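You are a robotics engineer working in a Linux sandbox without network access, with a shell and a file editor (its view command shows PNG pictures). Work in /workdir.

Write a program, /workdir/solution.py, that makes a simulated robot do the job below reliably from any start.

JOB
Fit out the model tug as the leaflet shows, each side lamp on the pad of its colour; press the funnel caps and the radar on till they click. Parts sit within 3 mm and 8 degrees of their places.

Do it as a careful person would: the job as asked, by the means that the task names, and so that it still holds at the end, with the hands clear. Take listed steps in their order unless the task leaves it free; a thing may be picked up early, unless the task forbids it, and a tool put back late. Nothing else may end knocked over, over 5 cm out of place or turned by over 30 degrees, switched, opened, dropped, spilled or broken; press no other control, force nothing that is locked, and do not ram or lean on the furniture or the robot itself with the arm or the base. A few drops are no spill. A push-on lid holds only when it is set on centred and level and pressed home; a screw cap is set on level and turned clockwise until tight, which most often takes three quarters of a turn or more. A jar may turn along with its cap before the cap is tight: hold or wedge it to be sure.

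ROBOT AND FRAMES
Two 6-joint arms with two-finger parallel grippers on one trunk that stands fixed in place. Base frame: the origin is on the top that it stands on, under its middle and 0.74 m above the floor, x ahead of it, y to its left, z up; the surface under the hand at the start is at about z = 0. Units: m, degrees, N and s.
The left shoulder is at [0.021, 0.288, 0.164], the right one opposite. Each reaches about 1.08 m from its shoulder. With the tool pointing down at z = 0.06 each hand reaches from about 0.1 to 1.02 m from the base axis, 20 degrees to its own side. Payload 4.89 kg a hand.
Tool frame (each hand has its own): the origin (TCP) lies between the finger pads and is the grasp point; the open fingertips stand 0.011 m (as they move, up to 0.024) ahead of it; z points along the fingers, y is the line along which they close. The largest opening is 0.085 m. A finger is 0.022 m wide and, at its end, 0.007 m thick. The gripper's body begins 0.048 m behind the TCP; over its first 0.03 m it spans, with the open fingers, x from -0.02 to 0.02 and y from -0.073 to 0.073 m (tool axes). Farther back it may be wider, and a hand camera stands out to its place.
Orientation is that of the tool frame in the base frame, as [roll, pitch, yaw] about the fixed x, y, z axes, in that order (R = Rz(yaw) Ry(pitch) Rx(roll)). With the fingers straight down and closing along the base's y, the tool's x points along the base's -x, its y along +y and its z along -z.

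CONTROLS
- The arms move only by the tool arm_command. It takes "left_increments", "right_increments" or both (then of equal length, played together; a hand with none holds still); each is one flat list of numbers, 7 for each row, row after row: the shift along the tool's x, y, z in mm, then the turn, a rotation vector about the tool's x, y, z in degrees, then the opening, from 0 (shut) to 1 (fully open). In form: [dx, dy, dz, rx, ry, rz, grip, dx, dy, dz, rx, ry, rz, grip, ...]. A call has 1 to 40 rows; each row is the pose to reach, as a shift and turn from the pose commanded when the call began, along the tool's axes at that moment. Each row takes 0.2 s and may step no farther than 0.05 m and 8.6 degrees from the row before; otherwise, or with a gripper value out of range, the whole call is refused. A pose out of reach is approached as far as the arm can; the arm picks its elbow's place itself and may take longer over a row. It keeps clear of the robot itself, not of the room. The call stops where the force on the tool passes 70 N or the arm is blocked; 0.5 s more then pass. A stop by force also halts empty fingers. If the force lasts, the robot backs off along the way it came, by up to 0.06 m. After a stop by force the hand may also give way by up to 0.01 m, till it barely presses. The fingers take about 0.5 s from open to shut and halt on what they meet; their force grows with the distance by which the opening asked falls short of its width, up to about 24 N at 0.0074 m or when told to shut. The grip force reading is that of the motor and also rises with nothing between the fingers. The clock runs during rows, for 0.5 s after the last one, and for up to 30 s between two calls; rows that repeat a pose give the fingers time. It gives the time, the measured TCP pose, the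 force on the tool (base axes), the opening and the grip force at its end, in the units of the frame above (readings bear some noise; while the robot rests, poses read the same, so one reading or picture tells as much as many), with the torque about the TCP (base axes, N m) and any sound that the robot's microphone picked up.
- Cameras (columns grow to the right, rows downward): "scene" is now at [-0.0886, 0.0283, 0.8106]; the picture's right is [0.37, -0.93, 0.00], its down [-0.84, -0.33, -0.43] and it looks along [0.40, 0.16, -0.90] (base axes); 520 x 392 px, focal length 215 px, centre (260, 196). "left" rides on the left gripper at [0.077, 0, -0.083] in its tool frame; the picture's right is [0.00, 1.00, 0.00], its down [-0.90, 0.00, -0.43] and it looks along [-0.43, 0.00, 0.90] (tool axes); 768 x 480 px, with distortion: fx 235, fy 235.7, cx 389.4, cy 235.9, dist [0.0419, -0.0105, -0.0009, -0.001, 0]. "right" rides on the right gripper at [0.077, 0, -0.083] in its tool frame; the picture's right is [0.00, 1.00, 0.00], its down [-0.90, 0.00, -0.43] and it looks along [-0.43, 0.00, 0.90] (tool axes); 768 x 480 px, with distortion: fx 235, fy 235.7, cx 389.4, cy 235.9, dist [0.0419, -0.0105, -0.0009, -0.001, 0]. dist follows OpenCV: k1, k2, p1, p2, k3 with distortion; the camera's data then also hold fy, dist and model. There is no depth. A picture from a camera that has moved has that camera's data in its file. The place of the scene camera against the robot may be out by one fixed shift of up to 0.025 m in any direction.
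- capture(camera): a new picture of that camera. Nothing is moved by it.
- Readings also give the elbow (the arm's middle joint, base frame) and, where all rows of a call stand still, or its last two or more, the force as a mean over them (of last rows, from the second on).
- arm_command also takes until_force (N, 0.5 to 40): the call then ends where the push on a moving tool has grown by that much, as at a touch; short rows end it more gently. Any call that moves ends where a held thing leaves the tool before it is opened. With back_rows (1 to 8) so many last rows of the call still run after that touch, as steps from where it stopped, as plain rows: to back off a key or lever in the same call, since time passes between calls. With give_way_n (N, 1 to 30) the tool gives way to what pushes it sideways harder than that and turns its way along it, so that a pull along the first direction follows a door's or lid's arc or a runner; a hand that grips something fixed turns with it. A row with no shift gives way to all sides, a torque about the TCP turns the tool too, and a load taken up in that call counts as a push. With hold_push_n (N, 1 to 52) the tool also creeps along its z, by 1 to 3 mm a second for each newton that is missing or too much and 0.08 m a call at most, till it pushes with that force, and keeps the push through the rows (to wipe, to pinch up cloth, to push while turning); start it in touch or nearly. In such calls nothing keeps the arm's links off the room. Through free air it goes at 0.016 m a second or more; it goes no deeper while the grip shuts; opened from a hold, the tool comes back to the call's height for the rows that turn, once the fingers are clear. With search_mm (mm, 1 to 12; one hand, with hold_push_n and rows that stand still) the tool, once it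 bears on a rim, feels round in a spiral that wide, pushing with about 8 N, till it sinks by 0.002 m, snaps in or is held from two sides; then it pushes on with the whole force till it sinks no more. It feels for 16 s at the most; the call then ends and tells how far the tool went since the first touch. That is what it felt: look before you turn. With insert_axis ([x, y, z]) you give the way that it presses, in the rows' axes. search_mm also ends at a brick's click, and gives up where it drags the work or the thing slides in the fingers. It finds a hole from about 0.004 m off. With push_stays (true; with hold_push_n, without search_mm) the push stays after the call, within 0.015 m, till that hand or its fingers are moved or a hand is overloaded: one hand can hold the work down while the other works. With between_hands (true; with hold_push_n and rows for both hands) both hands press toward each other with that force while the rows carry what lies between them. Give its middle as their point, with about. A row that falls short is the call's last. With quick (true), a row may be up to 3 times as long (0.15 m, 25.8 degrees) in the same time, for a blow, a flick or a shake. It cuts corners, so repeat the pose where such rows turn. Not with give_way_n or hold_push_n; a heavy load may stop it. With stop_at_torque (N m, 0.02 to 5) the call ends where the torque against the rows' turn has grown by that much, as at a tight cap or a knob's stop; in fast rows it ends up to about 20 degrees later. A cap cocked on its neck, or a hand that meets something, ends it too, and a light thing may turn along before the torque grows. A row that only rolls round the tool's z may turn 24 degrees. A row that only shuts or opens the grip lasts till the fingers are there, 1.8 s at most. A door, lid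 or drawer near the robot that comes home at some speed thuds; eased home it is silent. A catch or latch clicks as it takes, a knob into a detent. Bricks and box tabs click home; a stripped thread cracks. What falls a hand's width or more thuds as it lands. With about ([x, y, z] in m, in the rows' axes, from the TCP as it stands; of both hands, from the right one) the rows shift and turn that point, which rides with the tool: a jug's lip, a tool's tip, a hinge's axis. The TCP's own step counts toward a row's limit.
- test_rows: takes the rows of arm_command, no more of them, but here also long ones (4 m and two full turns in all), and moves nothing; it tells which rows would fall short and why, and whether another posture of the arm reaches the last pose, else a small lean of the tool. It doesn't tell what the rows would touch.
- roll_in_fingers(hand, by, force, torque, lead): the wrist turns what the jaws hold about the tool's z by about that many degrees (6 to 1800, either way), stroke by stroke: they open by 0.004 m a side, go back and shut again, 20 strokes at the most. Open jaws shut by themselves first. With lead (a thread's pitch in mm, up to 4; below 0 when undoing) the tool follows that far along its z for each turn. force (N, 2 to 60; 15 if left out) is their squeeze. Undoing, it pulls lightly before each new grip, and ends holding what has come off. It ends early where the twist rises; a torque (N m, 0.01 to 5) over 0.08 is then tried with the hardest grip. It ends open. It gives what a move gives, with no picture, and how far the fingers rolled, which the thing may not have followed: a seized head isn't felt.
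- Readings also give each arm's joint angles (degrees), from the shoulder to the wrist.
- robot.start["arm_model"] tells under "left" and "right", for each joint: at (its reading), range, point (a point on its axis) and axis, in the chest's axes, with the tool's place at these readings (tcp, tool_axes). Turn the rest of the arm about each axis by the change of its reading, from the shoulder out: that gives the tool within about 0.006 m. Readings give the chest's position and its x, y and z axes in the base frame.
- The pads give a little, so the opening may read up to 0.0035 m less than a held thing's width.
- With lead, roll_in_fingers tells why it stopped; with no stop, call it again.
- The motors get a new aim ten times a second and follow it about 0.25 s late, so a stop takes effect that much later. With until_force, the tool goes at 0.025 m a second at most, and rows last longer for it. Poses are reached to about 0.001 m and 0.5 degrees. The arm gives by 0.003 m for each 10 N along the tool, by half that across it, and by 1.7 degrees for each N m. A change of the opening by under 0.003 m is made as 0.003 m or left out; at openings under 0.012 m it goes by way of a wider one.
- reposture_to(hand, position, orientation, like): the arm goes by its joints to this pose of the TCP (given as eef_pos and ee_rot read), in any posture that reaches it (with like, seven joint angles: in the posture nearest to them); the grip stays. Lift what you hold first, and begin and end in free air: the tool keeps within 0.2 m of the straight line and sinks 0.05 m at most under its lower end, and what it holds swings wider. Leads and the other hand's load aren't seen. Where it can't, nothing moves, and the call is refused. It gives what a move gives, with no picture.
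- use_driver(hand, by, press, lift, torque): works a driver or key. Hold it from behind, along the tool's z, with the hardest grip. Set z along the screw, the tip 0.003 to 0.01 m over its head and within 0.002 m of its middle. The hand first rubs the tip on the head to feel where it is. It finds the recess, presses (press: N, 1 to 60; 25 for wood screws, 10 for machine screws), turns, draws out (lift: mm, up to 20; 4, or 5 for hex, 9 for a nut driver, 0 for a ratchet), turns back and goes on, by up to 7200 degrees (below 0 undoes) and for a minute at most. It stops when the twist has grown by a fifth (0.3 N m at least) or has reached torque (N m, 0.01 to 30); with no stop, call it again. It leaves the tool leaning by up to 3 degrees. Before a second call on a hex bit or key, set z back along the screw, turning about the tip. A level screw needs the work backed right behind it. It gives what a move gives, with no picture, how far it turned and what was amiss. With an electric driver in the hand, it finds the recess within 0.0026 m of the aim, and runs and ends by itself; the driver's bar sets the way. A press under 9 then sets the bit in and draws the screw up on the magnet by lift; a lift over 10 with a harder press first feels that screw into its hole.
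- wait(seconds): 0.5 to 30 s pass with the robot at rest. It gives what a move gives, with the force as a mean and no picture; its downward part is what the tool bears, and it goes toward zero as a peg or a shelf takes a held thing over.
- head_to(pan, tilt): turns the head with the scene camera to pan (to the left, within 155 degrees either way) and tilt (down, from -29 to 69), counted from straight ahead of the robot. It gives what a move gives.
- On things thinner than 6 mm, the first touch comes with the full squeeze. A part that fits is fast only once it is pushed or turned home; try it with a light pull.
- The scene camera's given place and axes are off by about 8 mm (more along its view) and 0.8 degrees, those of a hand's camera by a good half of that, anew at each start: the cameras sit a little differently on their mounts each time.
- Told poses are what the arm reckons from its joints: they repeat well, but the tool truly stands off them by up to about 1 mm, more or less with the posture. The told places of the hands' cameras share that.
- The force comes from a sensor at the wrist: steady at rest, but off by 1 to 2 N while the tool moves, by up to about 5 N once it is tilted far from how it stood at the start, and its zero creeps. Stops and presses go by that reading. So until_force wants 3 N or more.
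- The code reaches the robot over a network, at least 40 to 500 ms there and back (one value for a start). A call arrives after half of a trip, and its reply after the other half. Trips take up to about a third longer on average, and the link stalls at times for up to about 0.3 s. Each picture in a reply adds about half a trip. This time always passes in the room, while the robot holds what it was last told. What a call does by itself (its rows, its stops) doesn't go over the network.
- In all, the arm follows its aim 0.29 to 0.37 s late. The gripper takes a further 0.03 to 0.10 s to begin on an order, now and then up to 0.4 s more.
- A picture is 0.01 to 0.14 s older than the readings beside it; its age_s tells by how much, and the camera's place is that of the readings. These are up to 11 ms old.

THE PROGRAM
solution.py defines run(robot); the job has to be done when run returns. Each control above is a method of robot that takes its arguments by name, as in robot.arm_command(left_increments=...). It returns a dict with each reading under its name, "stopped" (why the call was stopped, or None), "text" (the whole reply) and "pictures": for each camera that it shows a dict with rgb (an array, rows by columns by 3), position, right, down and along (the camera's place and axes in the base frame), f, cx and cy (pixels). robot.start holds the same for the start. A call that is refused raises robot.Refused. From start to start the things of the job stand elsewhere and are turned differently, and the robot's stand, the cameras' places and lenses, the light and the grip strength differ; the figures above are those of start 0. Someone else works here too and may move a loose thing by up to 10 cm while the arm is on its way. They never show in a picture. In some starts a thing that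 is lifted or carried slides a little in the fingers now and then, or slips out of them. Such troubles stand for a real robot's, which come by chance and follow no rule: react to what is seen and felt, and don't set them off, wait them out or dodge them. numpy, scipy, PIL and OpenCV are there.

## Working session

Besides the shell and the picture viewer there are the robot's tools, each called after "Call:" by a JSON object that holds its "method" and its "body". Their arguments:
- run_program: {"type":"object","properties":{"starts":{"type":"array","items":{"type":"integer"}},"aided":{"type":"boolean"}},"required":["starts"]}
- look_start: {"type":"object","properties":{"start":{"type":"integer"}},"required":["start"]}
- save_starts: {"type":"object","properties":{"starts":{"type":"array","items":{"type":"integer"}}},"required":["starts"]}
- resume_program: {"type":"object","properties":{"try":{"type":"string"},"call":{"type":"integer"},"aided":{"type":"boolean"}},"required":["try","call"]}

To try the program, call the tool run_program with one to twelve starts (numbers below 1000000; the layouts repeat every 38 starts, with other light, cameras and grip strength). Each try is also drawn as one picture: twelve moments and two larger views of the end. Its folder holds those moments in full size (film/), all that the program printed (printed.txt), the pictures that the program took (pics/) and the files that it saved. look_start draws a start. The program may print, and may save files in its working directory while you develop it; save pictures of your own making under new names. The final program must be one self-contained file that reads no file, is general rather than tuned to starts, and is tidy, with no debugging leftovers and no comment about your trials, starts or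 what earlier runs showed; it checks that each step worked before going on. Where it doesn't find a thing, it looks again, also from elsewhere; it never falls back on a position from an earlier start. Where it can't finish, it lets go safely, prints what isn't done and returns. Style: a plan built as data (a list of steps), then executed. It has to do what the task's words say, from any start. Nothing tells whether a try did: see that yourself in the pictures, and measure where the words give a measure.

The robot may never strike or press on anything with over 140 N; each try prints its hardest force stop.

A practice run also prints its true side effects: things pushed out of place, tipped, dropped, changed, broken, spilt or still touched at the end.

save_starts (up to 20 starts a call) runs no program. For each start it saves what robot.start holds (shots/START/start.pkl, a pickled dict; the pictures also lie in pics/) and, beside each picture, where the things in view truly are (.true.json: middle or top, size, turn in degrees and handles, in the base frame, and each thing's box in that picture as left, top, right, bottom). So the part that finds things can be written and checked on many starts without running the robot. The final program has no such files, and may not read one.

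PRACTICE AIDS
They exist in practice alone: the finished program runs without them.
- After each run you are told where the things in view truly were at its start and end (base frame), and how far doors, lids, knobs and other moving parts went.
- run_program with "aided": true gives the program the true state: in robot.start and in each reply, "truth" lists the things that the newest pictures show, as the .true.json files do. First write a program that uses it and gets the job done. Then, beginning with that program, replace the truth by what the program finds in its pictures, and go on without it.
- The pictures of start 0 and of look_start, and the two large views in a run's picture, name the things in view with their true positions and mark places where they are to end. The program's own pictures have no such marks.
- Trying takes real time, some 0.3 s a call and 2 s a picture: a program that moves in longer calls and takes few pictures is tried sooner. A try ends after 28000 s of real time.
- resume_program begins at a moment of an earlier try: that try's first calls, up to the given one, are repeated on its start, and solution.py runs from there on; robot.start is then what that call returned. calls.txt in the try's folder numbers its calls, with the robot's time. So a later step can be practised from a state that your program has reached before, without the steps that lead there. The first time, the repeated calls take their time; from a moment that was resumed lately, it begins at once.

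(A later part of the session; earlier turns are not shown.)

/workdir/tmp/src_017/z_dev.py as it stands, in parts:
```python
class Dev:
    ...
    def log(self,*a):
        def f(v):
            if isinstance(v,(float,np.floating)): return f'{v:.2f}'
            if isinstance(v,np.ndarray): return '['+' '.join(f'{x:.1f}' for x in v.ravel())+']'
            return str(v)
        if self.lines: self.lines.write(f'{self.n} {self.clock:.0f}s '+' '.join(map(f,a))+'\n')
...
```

Call:
{"method": "run_program", "body": {"starts": [0,2,3,5,8,9,11,12,13,20,25,33]}}

```text
start 0: the program crashed; ended at 1147 s after 588 calls; force stops 0; side effects: none; picture: runs/018_start0/film.png
truly, at the start (base frame, m): tug hull middle [0.265, 0.105, 0.046], turned -90.0 degrees; wheelhouse middle [0.42, 0.4, 0.027], turned 121.0 degrees; funnel middle [0.144, 0.001, 0.024], turned 57.0 degrees; funnel middle [0.205, -0.274, 0.032], turned 25.0 degrees; wheelhouse roof middle [0.33, 0.349, 0.019], turned -90.0 degrees; mast middle [0.426, -0.08, 0.039], turned 93.0 degrees; red side lamp middle [0.34, 0.041, 0.018], turned 175.0 degrees; green side lamp middle [0.339, -0.195, 0.018], turned 112.0 degrees; towing winch middle [0.461, 0.249, 0.024], turned -68.0 degrees; work boat middle [0.44, 0.322, 0.017], turned 76.0 degrees; capstan middle [0.28, -0.236, 0.021], turned -153.0 degrees; bollard middle [0.492, 0.117, 0.007], turned -71.0 degrees; bollard middle [0.487, -0.085, 0.01], turned 88.0 degrees; bollard middle [0.426, -0.042, 0.018], turned -16.0 degrees; bollard middle [0.391, -0.075, 0.018], turned -32.0 degrees; funnel cap middle [0.229, -0.114, 0.016], turned 134.0 degrees
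truly, at the end (base frame, m): tug hull middle [0.265, 0.105, 0.046], turned -90.0 degrees; deckhouse middle [0.265, 0.083, 0.093], turned -90.0 degrees; wheelhouse middle [0.265, 0.054, 0.121], turned -90.0 degrees; funnel middle [0.251, 0.121, 0.126], turned 8.0 degrees; funnel middle [0.281, 0.121, 0.126], turned 78.0 degrees; wheelhouse roof middle [0.266, 0.053, 0.143], turned -90.0 degrees; mast middle [0.266, 0.073, 0.175], turned 41.0 degrees; searchlight middle [0.266, 0.033, 0.157], turned -91.0 degrees; red side lamp middle [0.287, 0.054, 0.154], turned -162.0 degrees; green side lamp middle [0.245, 0.054, 0.154], turned 156.0 degrees; towing winch middle [0.265, 0.171, 0.09], turned -90.0 degrees; work boat middle [0.265, 0.217, 0.083], turned 90.0 degrees; capstan middle [0.265, -0.035, 0.087], turned -142.0 degrees; bollard middle [0.238, -0.003, 0.084], turned -147.0 degrees; bollard middle [0.287, 0.253, 0.084], turned 143.0 degrees; bollard middle [0.292, -0.003, 0.084], turned -53.0 degrees
deckhouse: the arm fell short
deckhouse: the deckhouse does not show where it was
Traceback (most recent call last):
  File "solution.py", line 1935, in run
    job.review()
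    ~~~~~~~~~~^^
  File "solution.py", line 1908, in review
    self.check(part, self.views_of(part.centre, 1, part))
    ~~~~~~~~~~^^^^^^^^^^^^^^^^^^^^^^^^^^^^^^^^^^^^^^^^^^^
  File "solution.py", line 1800, in check
    self.find_hull(views, part.centre)
    ~~~~~~~~~~~~~~^^^^^^^^^^^^^^^^^^^^
  File "solution.py", line 1688, in find_hull
    if not world.find_hull(views):
           ~~~~~~~~~~~~~~~^^^^^^^
  File "solution.py", line 926, in find_hull
    share, found = self.find_large("hull", self.hull.centre, 0.05, views, (yaw - 60, yaw + 60), (10, 10, 2, 2, 2, 5))
                   ~~~~~~~~~~~~~~~^^^^^^^^^^^^^^^^^^^^^^^^^^^^^^^^^^^^^^^^^^^^^^^^^^^^^^^^^^^^^^^^^^^^^^^^^^^^^^^^^^^
  File "solution.py", line 906, in find_large
    body = Body(name, shape, search(shape, np.array(spot), spread, windows, self.floor, UP[None], yaws=yaws)[0][1])
                             ~~~~~~^^^^^^^^^^^^^^^^^^^^^^^^^^^^^^^^^^^^^^^^^^^^^^^^^^^^^^^^^^^^^^^^^^^^^^^^^
  File "solution.py", line 721, in search
    best = rated(tips @ upright_turns(ups[picks], RANDOM.uniform(*yaws, count)), spot[:2] + RANDOM.normal(0, spread, (count, 2)))
  File "solution.py", line 717, in rated
    return agreement(shape, rotations, positions, windows), rotations, centres, positions
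           ~~~~~~~~~^^^^^^^^^^^^^^^^^^^^^^^^^^^^^^^^^^^^^^
  File "solution.py", line 698, in agreement
    return total / len(windows)
           ~~~~~~^~~~~~~~~~~~~~
ZeroDivisionError: division by zero

start 2: the program crashed; ended at 1014 s after 534 calls; force stops 0; side effects: none; picture: runs/018_start2/film.png
truly, at the start (base frame, m): tug hull middle [0.265, 0.055, 0.046], turned -90.0 degrees; deckhouse middle [0.229, 0.418, 0.027], turned 71.0 degrees; wheelhouse middle [0.321, 0.285, 0.027], turned -131.0 degrees; funnel middle [0.09, -0.102, 0.024], turned 148.0 degrees; funnel middle [0.491, -0.353, 0.011], turned -140.0 degrees; wheelhouse roof middle [0.421, 0.201, 0.019], turned 29.0 degrees; mast middle [0.463, -0.138, 0.039], turned -140.0 degrees; searchlight middle [0.279, -0.316, 0.021], turned -24.0 degrees; red side lamp middle [0.294, -0.257, 0.018], turned 121.0 degrees; green side lamp middle [0.406, -0.084, 0.018], turned -8.0 degrees; towing winch middle [0.327, 0.456, 0.022], turned 15.0 degrees; work boat middle [0.455, 0.305, 0.017], turned -95.0 degrees; capstan middle [0.224, -0.31, 0.021], turned 85.0 degrees; bollard middle [0.368, 0.071, 0.018], turned 77.0 degrees; bollard middle [0.371, -0.041, 0.018], turned -16.0 degrees; bollard middle [0.371, -0.138, 0.018], turned 162.0 degrees
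truly, at the end (base frame, m): tug hull middle [0.265, 0.055, 0.046], turned -90.0 degrees; deckhouse middle [0.265, 0.033, 0.093], turned -90.0 degrees; wheelhouse middle [0.265, 0.004, 0.121], turned -90.0 degrees; funnel middle [0.28, 0.071, 0.126], turned 121.0 degrees; funnel middle [0.25, 0.071, 0.126], turned 114.0 degrees; wheelhouse roof middle [0.265, 0.003, 0.143], turned -90.0 degrees; mast middle [0.265, 0.023, 0.175], turned -72.0 degrees; searchlight middle [0.265, -0.017, 0.157], turned -91.0 degrees; red side lamp middle [0.286, 0.004, 0.154], turned 136.0 degrees; green side lamp middle [0.244, 0.005, 0.154], turned -52.0 degrees; towing winch middle [0.265, 0.121, 0.09], turned -89.0 degrees; work boat middle [0.265, 0.167, 0.083], turned -90.0 degrees; capstan middle [0.265, -0.085, 0.087], turned 46.0 degrees; bollard middle [0.238, -0.053, 0.084], turned 100.0 degrees; bollard middle [0.292, -0.053, 0.084], turned -6.0 degrees; bollard middle [0.243, 0.203, 0.084], turned -158.0 degrees
Traceback (most recent call last):
  File "solution.py", line 1935, in run
    job.review()
    ~~~~~~~~~~^^
  File "solution.py", line 1908, in review
    self.check(part, self.views_of(part.centre, 1, part))
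    ~~~~~~~~~~^^^^^^^^^^^^^^^^^^^^^^^^^^^^^^^^^^^^^^^^^^^
  File "solution.py", line 1800, in check
    self.find_hull(views, part.centre)
    ~~~~~~~~~~~~~~^^^^^^^^^^^^^^^^^^^^
  File "solution.py", line 1688, in find_hull
    if not world.find_hull(views):
           ~~~~~~~~~~~~~~~^^^^^^^
  File "solution.py", line 926, in find_hull
    share, found = self.find_large("hull", self.hull.centre, 0.05, views, (yaw - 60, yaw + 60), (10, 10, 2, 2, 2, 5))
                   ~~~~~~~~~~~~~~~^^^^^^^^^^^^^^^^^^^^^^^^^^^^^^^^^^^^^^^^^^^^^^^^^^^^^^^^^^^^^^^^^^^^^^^^^^^^^^^^^^^
  File "solution.py", line 906, in find_large
    body = Body(name, shape, search(shape, np.array(spot), spread, windows, self.floor, UP[None], yaws=yaws)[0][1])
                             ~~~~~~^^^^^^^^^^^^^^^^^^^^^^^^^^^^^^^^^^^^^^^^^^^^^^^^^^^^^^^^^^^^^^^^^^^^^^^^^
  File "solution.py", line 721, in search
    best = rated(tips @ upright_turns(ups[picks], RANDOM.uniform(*yaws, count)), spot[:2] + RANDOM.normal(0, spread, (count, 2)))
  File "solution.py", line 717, in rated
    return agreement(shape, rotations, positions, windows), rotations, centres, positions
           ~~~~~~~~~^^^^^^^^^^^^^^^^^^^^^^^^^^^^^^^^^^^^^^
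  File "solution.py", line 698, in agreement
    return total / len(windows)
           ~~~~~~^~~~~~~~~~~~~~
ZeroDivisionError: division by zero

start 3: the program ran to its end; ended at 1196 s after 594 calls; force stops 0; side effects: none; picture: runs/018_start3/film.png
truly, at the start (base frame, m): tug hull middle [0.207, 0.023, 0.044], turned -121.0 degrees; deckhouse middle [0.231, 0.432, 0.027], turned -171.0 degrees; wheelhouse middle [0.215, 0.246, 0.027], turned -174.0 degrees; funnel middle [0.227, -0.177, 0.032], turned -90.0 degrees; funnel middle [0.265, -0.289, 0.032], turned 169.0 degrees; wheelhouse roof middle [0.432, 0.197, 0.019], turned 155.0 degrees; mast middle [0.42, -0.26, 0.039], turned 146.0 degrees; searchlight middle [0.262, -0.333, 0.021], turned -25.0 degrees; red side lamp middle [0.472, -0.263, 0.018], turned 177.0 degrees; green side lamp middle [0.462, -0.081, 0.018], turned 100.0 degrees; towing winch middle [0.339, 0.44, 0.024], turned -19.0 degrees; work boat middle [0.436, 0.454, 0.015], turned -26.0 degrees; bollard middle [0.373, -0.109, 0.018], turned -156.0 degrees; bollard middle [0.371, 0.058, 0.018], turned -68.0 degrees; bollard middle [0.461, -0.231, 0.018], turned -4.0 degrees; bollard middle [0.451, 0.089, 0.018], turned 150.0 degrees
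truly, at the end (base frame, m): tug hull middle [0.207, 0.023, 0.044], turned -121.0 degrees; deckhouse middle [0.193, 0.005, 0.091], turned -121.0 degrees; funnel middle [0.223, 0.029, 0.125], turned -72.0 degrees; funnel middle [0.198, 0.045, 0.124], turned 178.0 degrees; wheelhouse roof middle [0.175, -0.021, 0.14], turned -121.0 degrees; mast middle [0.183, -0.004, 0.173], turned 79.0 degrees; searchlight middle [0.163, -0.038, 0.154], turned -121.0 degrees; red side lamp middle [0.192, -0.031, 0.152], turned 100.0 degrees; green side lamp middle [0.156, -0.009, 0.15], turned 94.0 degrees; towing winch middle [0.238, 0.08, 0.09], turned -120.0 degrees; work boat middle [0.262, 0.119, 0.085], turned -120.0 degrees; capstan middle [0.133, -0.097, 0.081], turned 156.0 degrees; bollard middle [0.261, 0.162, 0.086], turned -125.0 degrees; bollard middle [0.173, -0.083, 0.081], turned -64.0 degrees; bollard middle [0.299, 0.139, 0.088], turned -15.0 degrees; bollard middle [0.126, -0.055, 0.078], turned -141.0 degrees
The tug is fitted out.

start 5: the program crashed; ended at 1342 s after 652 calls; force stops 0; side effects: none; picture: runs/018_start5/film.png
truly, at the start (base frame, m): tug hull middle [0.265, 0.055, 0.046], turned -90.0 degrees; deckhouse middle [0.314, 0.333, 0.027], turned -86.0 degrees; wheelhouse middle [0.459, 0.264, 0.027], turned 13.0 degrees; funnel middle [0.211, -0.153, 0.032], turned 107.0 degrees; funnel middle [0.301, -0.378, 0.011], turned 0.0 degrees; wheelhouse roof middle [0.432, 0.338, 0.019], turned 179.0 degrees; mast middle [0.345, 0.067, 0.039], turned -115.0 degrees; searchlight middle [0.339, -0.346, 0.013], turned -65.0 degrees; red side lamp middle [0.465, -0.124, 0.018], turned -21.0 degrees; green side lamp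 middle [0.506, -0.246, 0.01], turned -30.0 degrees; towing winch middle [0.486, 0.458, 0.02], turned -145.0 degrees; work boat middle [0.378, 0.193, 0.017], turned -29.0 degrees; capstan middle [0.436, -0.33, 0.021], turned 106.0 degrees; bollard middle [0.37, -0.297, 0.018], turned -1.0 degrees; bollard middle [0.439, -0.04, 0.018], turned 16.0 degrees; bollard middle [0.494, -0.304, 0.007], turned -89.0 degrees
truly, at the end (base frame, m): tug hull middle [0.265, 0.055, 0.046], turned -90.0 degrees; deckhouse middle [0.265, 0.033, 0.093], turned -90.0 degrees; wheelhouse middle [0.265, 0.004, 0.121], turned -90.0 degrees; funnel middle [0.28, 0.071, 0.126], turned 146.0 degrees; funnel middle [0.25, 0.071, 0.126], turned -39.0 degrees; wheelhouse roof middle [0.266, 0.003, 0.143], turned -90.0 degrees; mast middle [0.266, 0.023, 0.175], turned -16.0 degrees; searchlight middle [0.266, -0.017, 0.157], turned -90.0 degrees; red side lamp middle [0.287, 0.004, 0.154], turned -17.0 degrees; green side lamp middle [0.245, 0.004, 0.154], turned -96.0 degrees; towing winch middle [0.265, 0.121, 0.09], turned 90.0 degrees; work boat middle [0.265, 0.167, 0.083], turned -90.0 degrees; capstan middle [0.265, -0.085, 0.087], turned 137.0 degrees; bollard middle [0.287, 0.203, 0.084], turned 91.0 degrees; bollard middle [0.292, -0.053, 0.084], turned 23.0 degrees; bollard middle [0.238, -0.053, 0.084], turned -166.0 degrees
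funnel: the part slipped out of the fingers
Traceback (most recent call last):
  File "solution.py", line 1935, in run
    job.review()
    ~~~~~~~~~~^^
  File "solution.py", line 1908, in review
    self.check(part, self.views_of(part.centre, 1, part))
    ~~~~~~~~~~^^^^^^^^^^^^^^^^^^^^^^^^^^^^^^^^^^^^^^^^^^^
  File "solution.py", line 1800, in check
    self.find_hull(views, part.centre)
    ~~~~~~~~~~~~~~^^^^^^^^^^^^^^^^^^^^
  File "solution.py", line 1688, in find_hull
    if not world.find_hull(views):
           ~~~~~~~~~~~~~~~^^^^^^^
  File "solution.py", line 926, in find_hull
    share, found = self.find_large("hull", self.hull.centre, 0.05, views, (yaw - 60, yaw + 60), (10, 10, 2, 2, 2, 5))
                   ~~~~~~~~~~~~~~~^^^^^^^^^^^^^^^^^^^^^^^^^^^^^^^^^^^^^^^^^^^^^^^^^^^^^^^^^^^^^^^^^^^^^^^^^^^^^^^^^^^
  File "solution.py", line 906, in find_large
    body = Body(name, shape, search(shape, np.array(spot), spread, windows, self.floor, UP[None], yaws=yaws)[0][1])
                             ~~~~~~^^^^^^^^^^^^^^^^^^^^^^^^^^^^^^^^^^^^^^^^^^^^^^^^^^^^^^^^^^^^^^^^^^^^^^^^^
  File "solution.py", line 721, in search
    best = rated(tips @ upright_turns(ups[picks], RANDOM.uniform(*yaws, count)), spot[:2] + RANDOM.normal(0, spread, (count, 2)))
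  File "solution.py", line 717, in rated
    return agreement(shape, rotations, positions, windows), rotations, centres, positions
           ~~~~~~~~~^^^^^^^^^^^^^^^^^^^^^^^^^^^^^^^^^^^^^^
  File "solution.py", line 698, in agreement
    return total / len(windows)
           ~~~~~~^~~~~~~~~~~~~~
ZeroDivisionError: division by zero

start 8: the program ran to its end; ended at 1204 s after 591 calls; force stops 0; side effects: none; picture: runs/018_start8/film.png
truly, at the start (base frame, m): tug hull middle [0.275, 0.05, 0.046], turned -91.0 degrees; deckhouse middle [0.237, 0.297, 0.027], turned 150.0 degrees; wheelhouse middle [0.26, 0.412, 0.027], turned -118.0 degrees; funnel middle [0.177, -0.097, 0.024], turned -21.0 degrees; funnel middle [0.306, -0.368, 0.011], turned 177.0 degrees; wheelhouse roof middle [0.375, 0.348, 0.019], turned 95.0 degrees; mast middle [0.374, -0.286, 0.039], turned -102.0 degrees; searchlight middle [0.461, -0.323, 0.021], turned 145.0 degrees; red side lamp middle [0.355, -0.192, 0.018], turned 103.0 degrees; green side lamp middle [0.427, -0.144, 0.018], turned 154.0 degrees; towing winch middle [0.409, 0.266, 0.024], turned 45.0 degrees; work boat middle [0.408, 0.163, 0.017], turned -59.0 degrees; capstan middle [0.22, -0.356, 0.01], turned 27.0 degrees; bollard middle [0.484, 0.067, 0.018], turned -161.0 degrees; bollard middle [0.435, 0.039, 0.018], turned -93.0 degrees; bollard middle [0.475, -0.035, 0.018], turned -100.0 degrees
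truly, at the end (base frame, m): tug hull middle [0.275, 0.05, 0.046], turned -91.0 degrees; deckhouse middle [0.274, 0.028, 0.093], turned -91.0 degrees; wheelhouse middle [0.274, -0.002, 0.121], turned -91.0 degrees; funnel middle [0.29, 0.065, 0.126], turned -4.0 degrees; funnel middle [0.26, 0.066, 0.126], turned 52.0 degrees; wheelhouse roof middle [0.274, -0.002, 0.143], turned -91.0 degrees; mast middle [0.275, 0.018, 0.175], turned -142.0 degrees; searchlight middle [0.274, -0.022, 0.157], turned -92.0 degrees; red side lamp middle [0.295, -0.001, 0.154], turned 169.0 degrees; green side lamp middle [0.253, -0.001, 0.154], turned -174.0 degrees; towing winch middle [0.276, 0.115, 0.09], turned -91.0 degrees; work boat middle [0.276, 0.162, 0.083], turned -91.0 degrees; capstan middle [0.272, -0.09, 0.087], turned 33.0 degrees; bollard middle [0.246, -0.058, 0.084], turned -145.0 degrees; bollard middle [0.3, -0.059, 0.084], turned -88.0 degrees; bollard middle [0.255, 0.198, 0.084], turned -69.0 degrees
deckhouse: the part slipped out of the fingers
The tug is fitted out.

start 9: the program ran to its end; ended at 1455 s after 671 calls; force stops 0; side effects: none; picture: runs/018_start9/film.png
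truly, at the start (base frame, m): tug hull middle [0.215, 0.055, 0.046], turned -90.0 degrees; deckhouse middle [0.285, 0.303, 0.027], turned 164.0 degrees; funnel middle [0.108, -0.081, 0.024], turned 172.0 degrees; funnel middle [0.214, -0.192, 0.032], turned 132.0 degrees; wheelhouse roof middle [0.387, 0.144, 0.019], turned 11.0 degrees; mast middle [0.437, -0.008, 0.031], turned 90.0 degrees; red side lamp middle [0.383, -0.063, 0.018], turned -2.0 degrees; green side lamp middle [0.324, -0.237, 0.018], turned -6.0 degrees; towing winch middle [0.371, 0.452, 0.023], turned -126.0 degrees; work boat middle [0.404, 0.26, 0.017], turned 121.0 degrees; capstan middle [0.119, -0.229, 0.01], turned 88.0 degrees; bollard middle [0.294, -0.146, 0.018], turned 18.0 degrees; bollard middle [0.311, -0.064, 0.018], turned -131.0 degrees; bollard middle [0.292, -0.251, 0.018], turned 109.0 degrees; funnel cap middle [0.254, -0.331, 0.016], turned -179.0 degrees; funnel cap middle [0.202, -0.266, 0.016], turned 57.0 degrees
truly, at the end (base frame, m): tug hull middle [0.215, 0.055, 0.046], turned -90.0 degrees; deckhouse middle [0.215, 0.033, 0.093], turned -90.0 degrees; wheelhouse middle [0.215, 0.004, 0.121], turned -90.0 degrees; funnel middle [0.2, 0.071, 0.126], turned 96.0 degrees; funnel middle [0.23, 0.071, 0.126], turned 139.0 degrees; wheelhouse roof middle [0.215, 0.003, 0.143], turned -90.0 degrees; mast middle [0.215, 0.023, 0.175], turned 88.0 degrees; searchlight middle [0.215, -0.017, 0.157], turned -90.0 degrees; red side lamp middle [0.236, 0.004, 0.154], turned 57.0 degrees; green side lamp middle [0.194, 0.004, 0.154], turned 35.0 degrees; towing winch middle [0.215, 0.121, 0.09], turned -90.0 degrees; work boat middle [0.215, 0.167, 0.083], turned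 90.0 degrees; capstan middle [0.215, -0.085, 0.087], turned 141.0 degrees; bollard middle [0.188, -0.053, 0.084], turned 104.0 degrees; bollard middle [0.193, 0.203, 0.084], turned 53.0 degrees; bollard middle [0.242, -0.053, 0.084], turned -103.0 degrees
winch: the part slipped out of the fingers
deckhouse: the part slipped out of the fingers
The winch does not sit as it should.
The tug is fitted out.

start 11: the program ran to its end; ended at 1021 s after 439 calls; force stops 0; side effects: none; picture: runs/018_start11/film.png
truly, at the start (base frame, m): tug hull middle [0.215, 0.055, 0.046], turned -90.0 degrees; deckhouse middle [0.4, 0.437, 0.027], turned -88.0 degrees; wheelhouse middle [0.302, 0.408, 0.027], turned 89.0 degrees; funnel middle [0.072, -0.072, 0.024], turned 44.0 degrees; wheelhouse roof middle [0.229, 0.285, 0.019], turned -121.0 degrees; mast middle [0.301, -0.101, 0.039], turned -52.0 degrees; searchlight middle [0.17, -0.205, 0.021], turned 18.0 degrees; red side lamp middle [0.362, 0.055, 0.018], turned -112.0 degrees; green side lamp middle [0.437, -0.105, 0.01], turned 178.0 degrees; towing winch middle [0.409, 0.163, 0.024], turned 137.0 degrees; work boat middle [0.159, 0.358, 0.017], turned 2.0 degrees; capstan middle [0.36, -0.348, 0.01], turned 155.0 degrees; bollard middle [0.455, -0.204, 0.01], turned 176.0 degrees; bollard middle [0.327, -0.192, 0.018], turned 83.0 degrees; bollard middle [0.345, -0.117, 0.018], turned 138.0 degrees; bollard middle [0.346, 0.132, 0.018], turned -66.0 degrees
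truly, at the end (base frame, m): tug hull middle [0.215, 0.055, 0.046], turned -90.0 degrees; deckhouse middle [0.4, 0.437, 0.027], turned -88.0 degrees; wheelhouse middle [0.302, 0.408, 0.027], turned 89.0 degrees; funnel middle [0.072, -0.072, 0.024], turned 44.0 degrees; funnel middle [0.178, -0.309, 0.032], turned 129.0 degrees; wheelhouse roof middle [0.229, 0.285, 0.019], turned -121.0 degrees; mast middle [0.301, -0.101, 0.039], turned -52.0 degrees; searchlight middle [0.17, -0.205, 0.021], turned 18.0 degrees; red side lamp middle [0.362, 0.055, 0.018], turned -112.0 degrees; towing winch middle [0.409, 0.163, 0.024], turned 137.0 degrees; work boat middle [0.145, 0.371, 0.017], turned 0.0 degrees; capstan middle [0.215, -0.085, 0.087], turned 148.0 degrees; bollard middle [0.237, 0.203, 0.084], turned -134.0 degrees; bollard middle [0.193, 0.203, 0.084], turned 132.0 degrees; bollard middle [0.242, -0.053, 0.084], turned 178.0 degrees; bollard middle [0.188, -0.053, 0.084], turned -76.0 degrees
work boat: the arm fell short
work boat: the arm fell short
work boat: the arm fell short
work boat: the fingers did not close on the work boat as they should
work boat: the arm fell short
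work boat: the arm fell short
work boat: the arm fell short
work boat: the arm fell short
work boat: the arm fell short
work boat: the arm fell short
work boat: the arm fell short
work boat: the arm fell short
work boat: the arm fell short
work boat: the arm fell short
work boat: the arm fell short
work boat: the arm fell short
work boat: the arm fell short
Not done: work boat, winch, deckhouse, funnel, funnel, wheelhouse, funnel cap, funnel cap, roof, searchlight, green lamp, red lamp, mast, radar

start 12: the program ran to its end; ended at 2171 s after 716 calls; force stops 0; side effects: none; picture: runs/018_start12/film.png
truly, at the start (base frame, m): tug hull middle [0.215, 0.005, 0.046], turned -90.0 degrees; deckhouse middle [0.135, 0.283, 0.026], turned 36.0 degrees; wheelhouse middle [0.357, 0.209, 0.027], turned -21.0 degrees; funnel middle [0.102, -0.091, 0.024], turned -167.0 degrees; funnel middle [0.416, -0.38, 0.032], turned 28.0 degrees; wheelhouse roof middle [0.28, 0.249, 0.019], turned -90.0 degrees; mast middle [0.347, -0.006, 0.039], turned 0.0 degrees; searchlight middle [0.357, -0.364, 0.021], turned -79.0 degrees; red side lamp middle [0.334, -0.314, 0.018], turned -64.0 degrees; green side lamp middle [0.402, -0.268, 0.018], turned 44.0 degrees; towing winch middle [0.434, 0.299, 0.022], turned -165.0 degrees; work boat middle [0.286, 0.334, 0.017], turned 46.0 degrees; capstan middle [0.121, -0.27, 0.01], turned -83.0 degrees; bollard middle [0.388, -0.316, 0.018], turned 47.0 degrees; bollard middle [0.432, -0.309, 0.01], turned -41.0 degrees; bollard middle [0.262, -0.206, 0.018], turned 49.0 degrees
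truly, at the end (base frame, m): tug hull middle [0.215, 0.005, 0.046], turned -90.0 degrees; deckhouse middle [0.215, -0.017, 0.093], turned -90.0 degrees; wheelhouse middle [0.215, -0.046, 0.121], turned -90.0 degrees; funnel middle [0.201, 0.021, 0.126], turned 127.0 degrees; funnel middle [0.23, 0.021, 0.126], turned 96.0 degrees; wheelhouse roof middle [0.28, 0.249, 0.019], turned -90.0 degrees; mast middle [0.347, -0.006, 0.039], turned 0.0 degrees; searchlight middle [0.357, -0.364, 0.021], turned -79.0 degrees; red side lamp middle [0.334, -0.314, 0.018], turned -64.0 degrees; towing winch middle [0.215, 0.071, 0.09], turned 90.0 degrees; work boat middle [0.215, 0.117, 0.083], turned 90.0 degrees; capstan middle [0.215, -0.135, 0.087], turned -1.0 degrees; bollard middle [0.237, 0.153, 0.084], turned 106.0 degrees; bollard middle [0.193, 0.153, 0.084], turned 17.0 degrees; bollard middle [0.188, -0.103, 0.084], turned 87.0 degrees; bollard middle [0.242, -0.103, 0.084], turned 121.0 degrees
deckhouse: there is no clear way
deckhouse: there is no clear way
Not done: funnel cap, roof, searchlight, green lamp, red lamp, mast, radar

start 13: the program crashed; ended at 1271 s after 624 calls; force stops 0; side effects: none; picture: runs/018_start13/film.png
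truly, at the start (base frame, m): tug hull middle [0.265, 0.105, 0.046], turned -90.0 degrees; deckhouse middle [0.183, 0.423, 0.025], turned 68.0 degrees; wheelhouse middle [0.33, 0.414, 0.027], turned -33.0 degrees; funnel middle [0.289, -0.316, 0.011], turned 1.0 degrees; wheelhouse roof middle [0.38, 0.257, 0.019], turned 54.0 degrees; mast middle [0.51, -0.125, 0.009], turned 79.0 degrees; red side lamp middle [0.373, -0.124, 0.018], turned -35.0 degrees; towing winch middle [0.408, 0.492, 0.024], turned -156.0 degrees; work boat middle [0.481, 0.438, 0.016], turned -61.0 degrees; bollard middle [0.347, 0.153, 0.018], turned 172.0 degrees; bollard middle [0.482, -0.087, 0.01], turned 41.0 degrees; bollard middle [0.388, -0.064, 0.018], turned 81.0 degrees; bollard middle [0.484, 0.11, 0.01], turned 104.0 degrees; funnel cap middle [0.281, -0.239, 0.016], turned 113.0 degrees; funnel cap middle [0.345, -0.273, 0.016], turned -5.0 degrees; radar middle [0.33, -0.187, 0.016], turned 43.0 degrees
truly, at the end (base frame, m): tug hull middle [0.265, 0.105, 0.046], turned -90.0 degrees; deckhouse middle [0.265, 0.083, 0.093], turned -90.0 degrees; wheelhouse middle [0.265, 0.053, 0.121], turned -90.0 degrees; funnel middle [0.28, 0.121, 0.126], turned 86.0 degrees; funnel middle [0.25, 0.121, 0.126], turned 95.0 degrees; wheelhouse roof middle [0.265, 0.052, 0.143], turned -91.0 degrees; mast middle [0.266, 0.072, 0.175], turned 127.0 degrees; searchlight middle [0.265, 0.032, 0.157], turned -92.0 degrees; red side lamp middle [0.286, 0.053, 0.154], turned -42.0 degrees; green side lamp middle [0.244, 0.053, 0.154], turned 28.0 degrees; towing winch middle [0.265, 0.171, 0.09], turned 90.0 degrees; work boat middle [0.265, 0.217, 0.083], turned -90.0 degrees; capstan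 middle [0.265, -0.035, 0.087], turned 31.0 degrees; bollard middle [0.238, -0.003, 0.084], turned -120.0 degrees; bollard middle [0.243, 0.253, 0.084], turned 128.0 degrees; bollard middle [0.287, 0.253, 0.084], turned 109.0 degrees
deckhouse: the arm fell short
deckhouse: the arm fell short
Traceback (most recent call last):
  File "solution.py", line 1935, in run
    job.review()
    ~~~~~~~~~~^^
  File "solution.py", line 1908, in review
    self.check(part, self.views_of(part.centre, 1, part))
    ~~~~~~~~~~^^^^^^^^^^^^^^^^^^^^^^^^^^^^^^^^^^^^^^^^^^^
  File "solution.py", line 1800, in check
    self.find_hull(views, part.centre)
    ~~~~~~~~~~~~~~^^^^^^^^^^^^^^^^^^^^
  File "solution.py", line 1688, in find_hull
    if not world.find_hull(views):
           ~~~~~~~~~~~~~~~^^^^^^^
  File "solution.py", line 926, in find_hull
    share, found = self.find_large("hull", self.hull.centre, 0.05, views, (yaw - 60, yaw + 60), (10, 10, 2, 2, 2, 5))
                   ~~~~~~~~~~~~~~~^^^^^^^^^^^^^^^^^^^^^^^^^^^^^^^^^^^^^^^^^^^^^^^^^^^^^^^^^^^^^^^^^^^^^^^^^^^^^^^^^^^
  File "solution.py", line 906, in find_large
    body = Body(name, shape, search(shape, np.array(spot), spread, windows, self.floor, UP[None], yaws=yaws)[0][1])
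                             ~~~~~~^^^^^^^^^^^^^^^^^^^^^^^^^^^^^^^^^^^^^^^^^^^^^^^^^^^^^^^^^^^^^^^^^^^^^^^^^
  File "solution.py", line 721, in search
    best = rated(tips @ upright_turns(ups[picks], RANDOM.uniform(*yaws, count)), spot[:2] + RANDOM.normal(0, spread, (count, 2)))
  File "solution.py", line 717, in rated
    return agreement(shape, rotations, positions, windows), rotations, centres, positions
           ~~~~~~~~~^^^^^^^^^^^^^^^^^^^^^^^^^^^^^^^^^^^^^^
  File "solution.py", line 698, in agreement
    return total / len(windows)
           ~~~~~~^~~~~~~~~~~~~~
ZeroDivisionError: division by zero

start 20: the program ran to its end; ended at 1156 s after 574 calls; force stops 0; side effects: none; picture: runs/018_start20/film.png
truly, at the start (base frame, m): tug hull middle [0.265, 0.105, 0.046], turned -90.0 degrees; deckhouse middle [0.213, 0.497, 0.026], turned 68.0 degrees; wheelhouse middle [0.341, 0.481, 0.027], turned -54.0 degrees; funnel middle [0.122, -0.055, 0.024], turned -171.0 degrees; funnel middle [0.199, -0.19, 0.032], turned -42.0 degrees; wheelhouse roof middle [0.302, 0.377, 0.019], turned -2.0 degrees; mast middle [0.349, 0.153, 0.039], turned 75.0 degrees; searchlight middle [0.247, -0.237, 0.021], turned -104.0 degrees; red side lamp middle [0.347, -0.048, 0.018], turned 80.0 degrees; green side lamp middle [0.448, -0.195, 0.018], turned -40.0 degrees; towing winch middle [0.482, 0.436, 0.023], turned 37.0 degrees; work boat middle [0.421, 0.262, 0.017], turned 176.0 degrees; capstan middle [0.421, -0.26, 0.021], turned 31.0 degrees; bollard middle [0.384, -0.219, 0.018], turned -75.0 degrees; bollard middle [0.492, -0.137, 0.007], turned -106.0 degrees; bollard middle [0.365, -0.169, 0.018], turned 48.0 degrees
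truly, at the end (base frame, m): tug hull middle [0.265, 0.105, 0.046], turned -90.0 degrees; deckhouse middle [0.265, 0.083, 0.093], turned -90.0 degrees; wheelhouse middle [0.265, 0.053, 0.121], turned -90.0 degrees; funnel middle [0.281, 0.12, 0.126], turned -92.0 degrees; funnel middle [0.25, 0.121, 0.126], turned 7.0 degrees; wheelhouse roof middle [0.266, 0.052, 0.143], turned -90.0 degrees; mast middle [0.266, 0.072, 0.175], turned -175.0 degrees; searchlight middle [0.266, 0.032, 0.157], turned -91.0 degrees; red side lamp middle [0.287, 0.053, 0.154], turned 115.0 degrees; green side lamp middle [0.245, 0.053, 0.154], turned -15.0 degrees; towing winch middle [0.265, 0.171, 0.09], turned -90.0 degrees; work boat middle [0.265, 0.217, 0.083], turned 90.0 degrees; capstan middle [0.265, -0.035, 0.087], turned 48.0 degrees; bollard middle [0.287, 0.253, 0.084], turned -22.0 degrees; bollard middle [0.238, -0.003, 0.084], turned -4.0 degrees; bollard middle [0.292, -0.003, 0.084], turned 77.0 degrees
bollard: the fingers did not close on the bollard as they should
The tug is fitted out.

start 25: the program ran to its end; ended at 1113 s after 550 calls; force stops 0; side effects: none; picture: runs/018_start25/film.png
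truly, at the start (base frame, m): tug hull middle [0.268, 0.041, 0.046], turned -89.0 degrees; deckhouse middle [0.219, 0.443, 0.025], turned 131.0 degrees; wheelhouse middle [0.349, 0.441, 0.025], turned 16.0 degrees; funnel middle [0.164, -0.002, 0.024], turned 89.0 degrees; funnel middle [0.203, -0.269, 0.032], turned 119.0 degrees; wheelhouse roof middle [0.406, 0.22, 0.019], turned 40.0 degrees; mast middle [0.44, 0.078, 0.039], turned -122.0 degrees; red side lamp middle [0.387, 0.089, 0.018], turned 46.0 degrees; green side lamp middle [0.469, -0.202, 0.018], turned -37.0 degrees; towing winch middle [0.415, 0.146, 0.024], turned 91.0 degrees; work boat middle [0.427, 0.343, 0.017], turned 67.0 degrees; capstan middle [0.284, -0.226, 0.021], turned -32.0 degrees; bollard middle [0.444, -0.154, 0.018], turned -172.0 degrees; bollard middle [0.349, -0.15, 0.018], turned -137.0 degrees; bollard middle [0.332, -0.198, 0.018], turned 99.0 degrees; bollard middle [0.339, -0.233, 0.018], turned -76.0 degrees
truly, at the end (base frame, m): tug hull middle [0.268, 0.041, 0.046], turned -89.0 degrees; deckhouse middle [0.268, 0.019, 0.093], turned -89.0 degrees; wheelhouse middle [0.268, -0.011, 0.121], turned -89.0 degrees; funnel middle [0.252, 0.057, 0.126], turned 76.0 degrees; funnel middle [0.282, 0.057, 0.126], turned 122.0 degrees; wheelhouse roof middle [0.268, -0.011, 0.143], turned -89.0 degrees; mast middle [0.268, 0.009, 0.175], turned 173.0 degrees; searchlight middle [0.269, -0.031, 0.157], turned -89.0 degrees; red side lamp middle [0.289, -0.01, 0.154], turned 97.0 degrees; green side lamp middle [0.247, -0.011, 0.154], turned -7.0 degrees; towing winch middle [0.267, 0.107, 0.09], turned 91.0 degrees; work boat middle [0.266, 0.152, 0.083], turned 91.0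 degrees; capstan middle [0.27, -0.099, 0.087], turned -27.0 degrees; bollard middle [0.296, -0.067, 0.084], turned -161.0 degrees; bollard middle [0.242, -0.068, 0.084], turned -112.0 degrees; bollard middle [0.244, 0.188, 0.084], turned 146.0 degrees
funnel cap: the part slipped out of the fingers
radar: the part slipped out of the fingers
The tug is fitted out.

start 33: the program crashed; ended at 925 s after 515 calls; force stops 0; side effects: none; picture: runs/018_start33/film.png
truly, at the start (base frame, m): tug hull middle [0.261, 0.124, 0.046], turned 94.0 degrees; wheelhouse middle [0.401, 0.235, 0.027], turned 59.0 degrees; funnel middle [0.15, -0.035, 0.024], turned -44.0 degrees; funnel middle [0.159, -0.179, 0.011], turned 90.0 degrees; wheelhouse roof middle [0.33, 0.349, 0.019], turned -90.0 degrees; mast middle [0.361, 0.015, 0.039], turned -119.0 degrees; searchlight middle [0.345, -0.259, 0.021], turned -16.0 degrees; red side lamp middle [0.483, -0.113, 0.01], turned 92.0 degrees; green side lamp middle [0.343, -0.082, 0.018], turned -179.0 degrees; towing winch middle [0.474, 0.45, 0.024], turned 34.0 degrees; work boat middle [0.407, 0.324, 0.017], turned -141.0 degrees; capstan middle [0.214, -0.253, 0.021], turned -78.0 degrees; bollard middle [0.46, -0.063, 0.018], turned -172.0 degrees; bollard middle [0.427, -0.091, 0.018], turned 97.0 degrees; bollard middle [0.38, -0.024, 0.018], turned -75.0 degrees; bollard middle [0.401, 0.131, 0.018], turned -76.0 degrees
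truly, at the end (base frame, m): tug hull middle [0.261, 0.124, 0.046], turned 94.0 degrees; deckhouse middle [0.26, 0.146, 0.093], turned 94.0 degrees; wheelhouse middle [0.258, 0.175, 0.121], turned 93.0 degrees; funnel middle [0.247, 0.107, 0.126], turned -26.0 degrees; funnel middle [0.277, 0.108, 0.126], turned 155.0 degrees; wheelhouse roof middle [0.258, 0.176, 0.143], turned 94.0 degrees; mast middle [0.259, 0.156, 0.175], turned -165.0 degrees; searchlight middle [0.256, 0.196, 0.157], turned 94.0 degrees; red side lamp middle [0.237, 0.173, 0.154], turned -74.0 degrees; towing winch middle [0.266, 0.058, 0.09], turned -86.0 degrees; work boat middle [0.269, 0.013, 0.083], turned 94.0 degrees; capstan middle [0.252, 0.264, 0.087], turned -71.0 degrees; bollard middle [0.293, -0.022, 0.084], turned -146.0 degrees; bollard middle [0.249, -0.025, 0.084], turned 122.0 degrees; bollard middle [0.227, 0.23, 0.084], turned -102.0 degrees; funnel cap middle [0.248, 0.106, 0.151], turned 12.0 degrees
winch: the part slipped out of the fingers
Traceback (most recent call last):
  File "solution.py", line 1935, in run
    job.review()
    ~~~~~~~~~~^^
  File "solution.py", line 1908, in review
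    self.check(part, self.views_of(part.centre, 1, part))
    ~~~~~~~~~~^^^^^^^^^^^^^^^^^^^^^^^^^^^^^^^^^^^^^^^^^^^
  File "solution.py", line 1800, in check
    self.find_hull(views, part.centre)
    ~~~~~~~~~~~~~~^^^^^^^^^^^^^^^^^^^^
  File "solution.py", line 1688, in find_hull
    if not world.find_hull(views):
           ~~~~~~~~~~~~~~~^^^^^^^
  File "solution.py", line 926, in find_hull
    share, found = self.find_large("hull", self.hull.centre, 0.05, views, (yaw - 60, yaw + 60), (10, 10, 2, 2, 2, 5))
                   ~~~~~~~~~~~~~~~^^^^^^^^^^^^^^^^^^^^^^^^^^^^^^^^^^^^^^^^^^^^^^^^^^^^^^^^^^^^^^^^^^^^^^^^^^^^^^^^^^^
  File "solution.py", line 906, in find_large
    body = Body(name, shape, search(shape, np.array(spot), spread, windows, self.floor, UP[None], yaws=yaws)[0][1])
                             ~~~~~~^^^^^^^^^^^^^^^^^^^^^^^^^^^^^^^^^^^^^^^^^^^^^^^^^^^^^^^^^^^^^^^^^^^^^^^^^
  File "solution.py", line 721, in search
    best = rated(tips @ upright_turns(ups[picks], RANDOM.uniform(*yaws, count)), spot[:2] + RANDOM.normal(0, spread, (count, 2)))
  File "solution.py", line 717, in rated
    return agreement(shape, rotations, positions, windows), rotations, centres, positions
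           ~~~~~~~~~^^^^^^^^^^^^^^^^^^^^^^^^^^^^^^^^^^^^^^
  File "solution.py", line 698, in agreement
    return total / len(windows)
           ~~~~~~^~~~~~~~~~~~~~
ZeroDivisionError: division by zero
```

```bash
cd /workdir; cat > tmp/lg.sh <<'E'
#!/bin/bash
# lg.sh RUN from to : log lines without the routine ones
awk -v a=${2:-0} -v b=${3:-99999} '$1>=a && $1<=b' /workdir/runs/$1/log.txt | grep -v -E "${4:- (held|hull|settled|width|at grasp|lined up|confirm|STEP) }" | cut -c1-${W:-190}
E
chmod +x tmp/lg.sh; tmp/lg.sh 018_start12 200 | head -70
```

```text
205 427s lowered [-0.1 0.4 0.5]
208 430s sits work boat 1.07 0.93 [0.1 -0.0 -0.0 -1.4 -0.4 -0.0] []
208 430s move winch final left at [434. 298.  21.] w42 tilt21 lean10>12 sure=False
215 448s inspect winch 0.83 [0.0 0.1 0.1 -0.2 0.2 -0.3] 20.95
215 448s move winch final left at [434. 299.  21.] w42 tilt21 lean10>12 sure=True
229 478s lowered [0.4 0.1 0.8]
232 481s sits winch 0.37 0.83 [-0.1 -0.2 0.1 -0.3 0.1 -0.0] []
232 481s move deckhouse aside left at [135. 283.  25.] w58 tilt7 lean52>47 sure=False
242 507s inspect deckhouse 1.08 [-0.3 -0.0 0.6 0.0 0.3 -0.0] 6.27
242 507s move deckhouse aside left at [135. 283.  25.] w58 tilt6 lean52>47 sure=True
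245 522s TROUBLE there is no clear way
245 522s move deckhouse aside left at [135. 283.  25.] w58 tilt6 lean52>47 sure=True
245 522s TROUBLE there is no clear way
245 522s move deckhouse aside right at [135. 283.  25.] w6 tilt6 lean16>20 sure=True
261 574s move deckhouse final right at [345. 105.  26.] w58 tilt0 lean0>0 sure=True
274 598s lowered [-0.4 0.2 -0.1]
277 602s sits deckhouse 1.37 1.08 [-0.2 0.1 -0.3 0.1 0.2 -0.2] [180.1 126.8]
277 602s move funnel final right at [ 416. -380.   32.] w22 tilt1 lean1>0 sure=False
283 616s inspect funnel 1.08 [-0.1 -0.4 0.2 -0.9 0.1 -38.9] 0.23
283 616s move funnel final right at [ 416. -380.   32.] w22 tilt0 lean0>0 sure=True
297 644s lowered [-0.2 0.2 0.1]
300 647s sits funnel 0.92 1.08 [-0.2 0.1 -0.1 0.1 0.3 0.4] []
300 647s move funnel final right at [102. -91.  24.] w22 tilt0 lean0>0 sure=True
314 673s lowered [0.0 -0.3 0.3]
317 677s sits funnel 0.85 0.91 [0.2 -0.3 -0.1 -0.2 -0.1 -1.0] []
317 677s move wheelhouse final right at [358. 209.  27.] w46 tilt0 lean0>0 sure=False
323 689s inspect wheelhouse 1.07 [-0.4 -0.3 0.2 0.0 0.1 -0.1] 0.07
323 689s move wheelhouse final right at [357. 209.  27.] w46 tilt0 lean0>0 sure=True
337 719s lowered [-0.1 -0.1 0.2]
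340 723s sits wheelhouse 0.64 1.07 [-0.3 -0.1 0.3 -0.5 0.1 -0.3] [95.1 58.4 63.5 47.6]
340 723s move funnel cap final left at [ 233. -259.   16.] w23 tilt0 lean0>0 sure=True
357 758s lowered [-0.4 -0.3 1.2]
360 762s sits funnel cap 1.08 1.15 [-0.4 -0.3 0.2 -0.1 -0.4 -0.9] []
363 770s REPLY stopped in row 18 (left hand): the force on the tool changed by as much as was asked; the commanded pose now lies on the row's line, as far along as the tool got ['heard: snap
363 770s pressed 32 [-0.2 0.4 -0.4 0.4 -0.1 0.1] True
364 772s move funnel cap None
373 815s inspect funnel cap 0.93 [0.4 0.2 -0.4 0.2 -0.6 -22.7] 0.58
373 815s move funnel cap None
381 854s inspect funnel cap 0.93 [-0.1 -0.0 0.0 0.1 0.1 13.5] 0.56
381 854s move funnel cap None
389 889s inspect funnel cap 0.91 [0.2 0.1 -0.1 0.1 -0.3 -8.9] 0.92
389 889s move funnel cap None
397 927s inspect funnel cap 0.87 [-0.1 -0.0 -0.1 0.0 0.3 -11.6] 0.72
397 927s move funnel cap None
405 966s inspect funnel cap 0.89 [-0.1 -0.1 0.1 -0.2 -0.2 19.7] 0.81
405 966s move funnel cap None
413 1004s inspect funnel cap 0.89 [0.1 -0.0 0.2 0.0 0.1 30.5] 0.71
413 1004s move funnel cap None
421 1042s inspect funnel cap 0.90 [0.2 0.1 0.0 -0.1 -0.3 -54.4] 1.01
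421 1042s move funnel cap None
429 1079s inspect funnel cap 0.91 [0.1 0.0 0.2 0.1 0.2 29.9] 0.82
429 1079s move funnel cap None
437 1115s inspect funnel cap 0.88 [0.0 0.2 -0.1 0.7 0.2 -9.4] 0.98
437 1115s move funnel cap None
445 1150s inspect funnel cap 0.88 [-0.3 -0.1 -0.3 -0.1 0.1 1.9] 0.89
445 1150s move funnel cap None
453 1186s inspect funnel cap 0.86 [-0.0 -0.1 -0.0 -0.1 0.1 -20.3] 0.76
453 1186s move funnel cap None
461 1220s inspect funnel cap 0.87 [0.1 0.1 -0.1 -0.0 -0.2 7.4] 0.85
463 1223s sits funnel cap 0.82 1.15 [-0.2 0.1 -0.1 -0.0 0.2 0.1] []
465 1225s sits wheelhouse 0.80 1.07 [0.2 -0.8 -0.6 -1.2 -0.0 0.3] [121.1 47.3 50.8 35.7]
467 1227s sits funnel 0.81 0.91 [0.4 -0.2 -0.2 -0.2 -0.7 -0.6] []
469 1231s sits winch 0.54 0.83 [-0.1 -1.0 -0.5 -2.1 0.2 -0.5] []
471 1233s sits work boat 1.06 0.93 [-0.1 0.0 -0.2 0.0 0.1 -0.2] []
474 1238s sits capstan 1.38 1.18 [-0.2 -0.0 -0.4 0.0 -0.1 -0.3] []
476 1241s sits bollard 1.22 1.15 [0.0 -0.0 -0.0 -0.0 0.0 0.2] []
478 1243s sits bollard 1.28 1.13 [0.3 -0.0 0.1 0.0 0.1 0.1] []
480 1246s sits bollard 1.20 1.08 [-0.1 -0.1 0.1 0.0 -0.0 0.3] []
482 1249s sits bollard 1.20 1.23 [-0.1 -0.2 0.0 0.1 -0.0 -0.4] []
482 1249s move funnel cap None
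```

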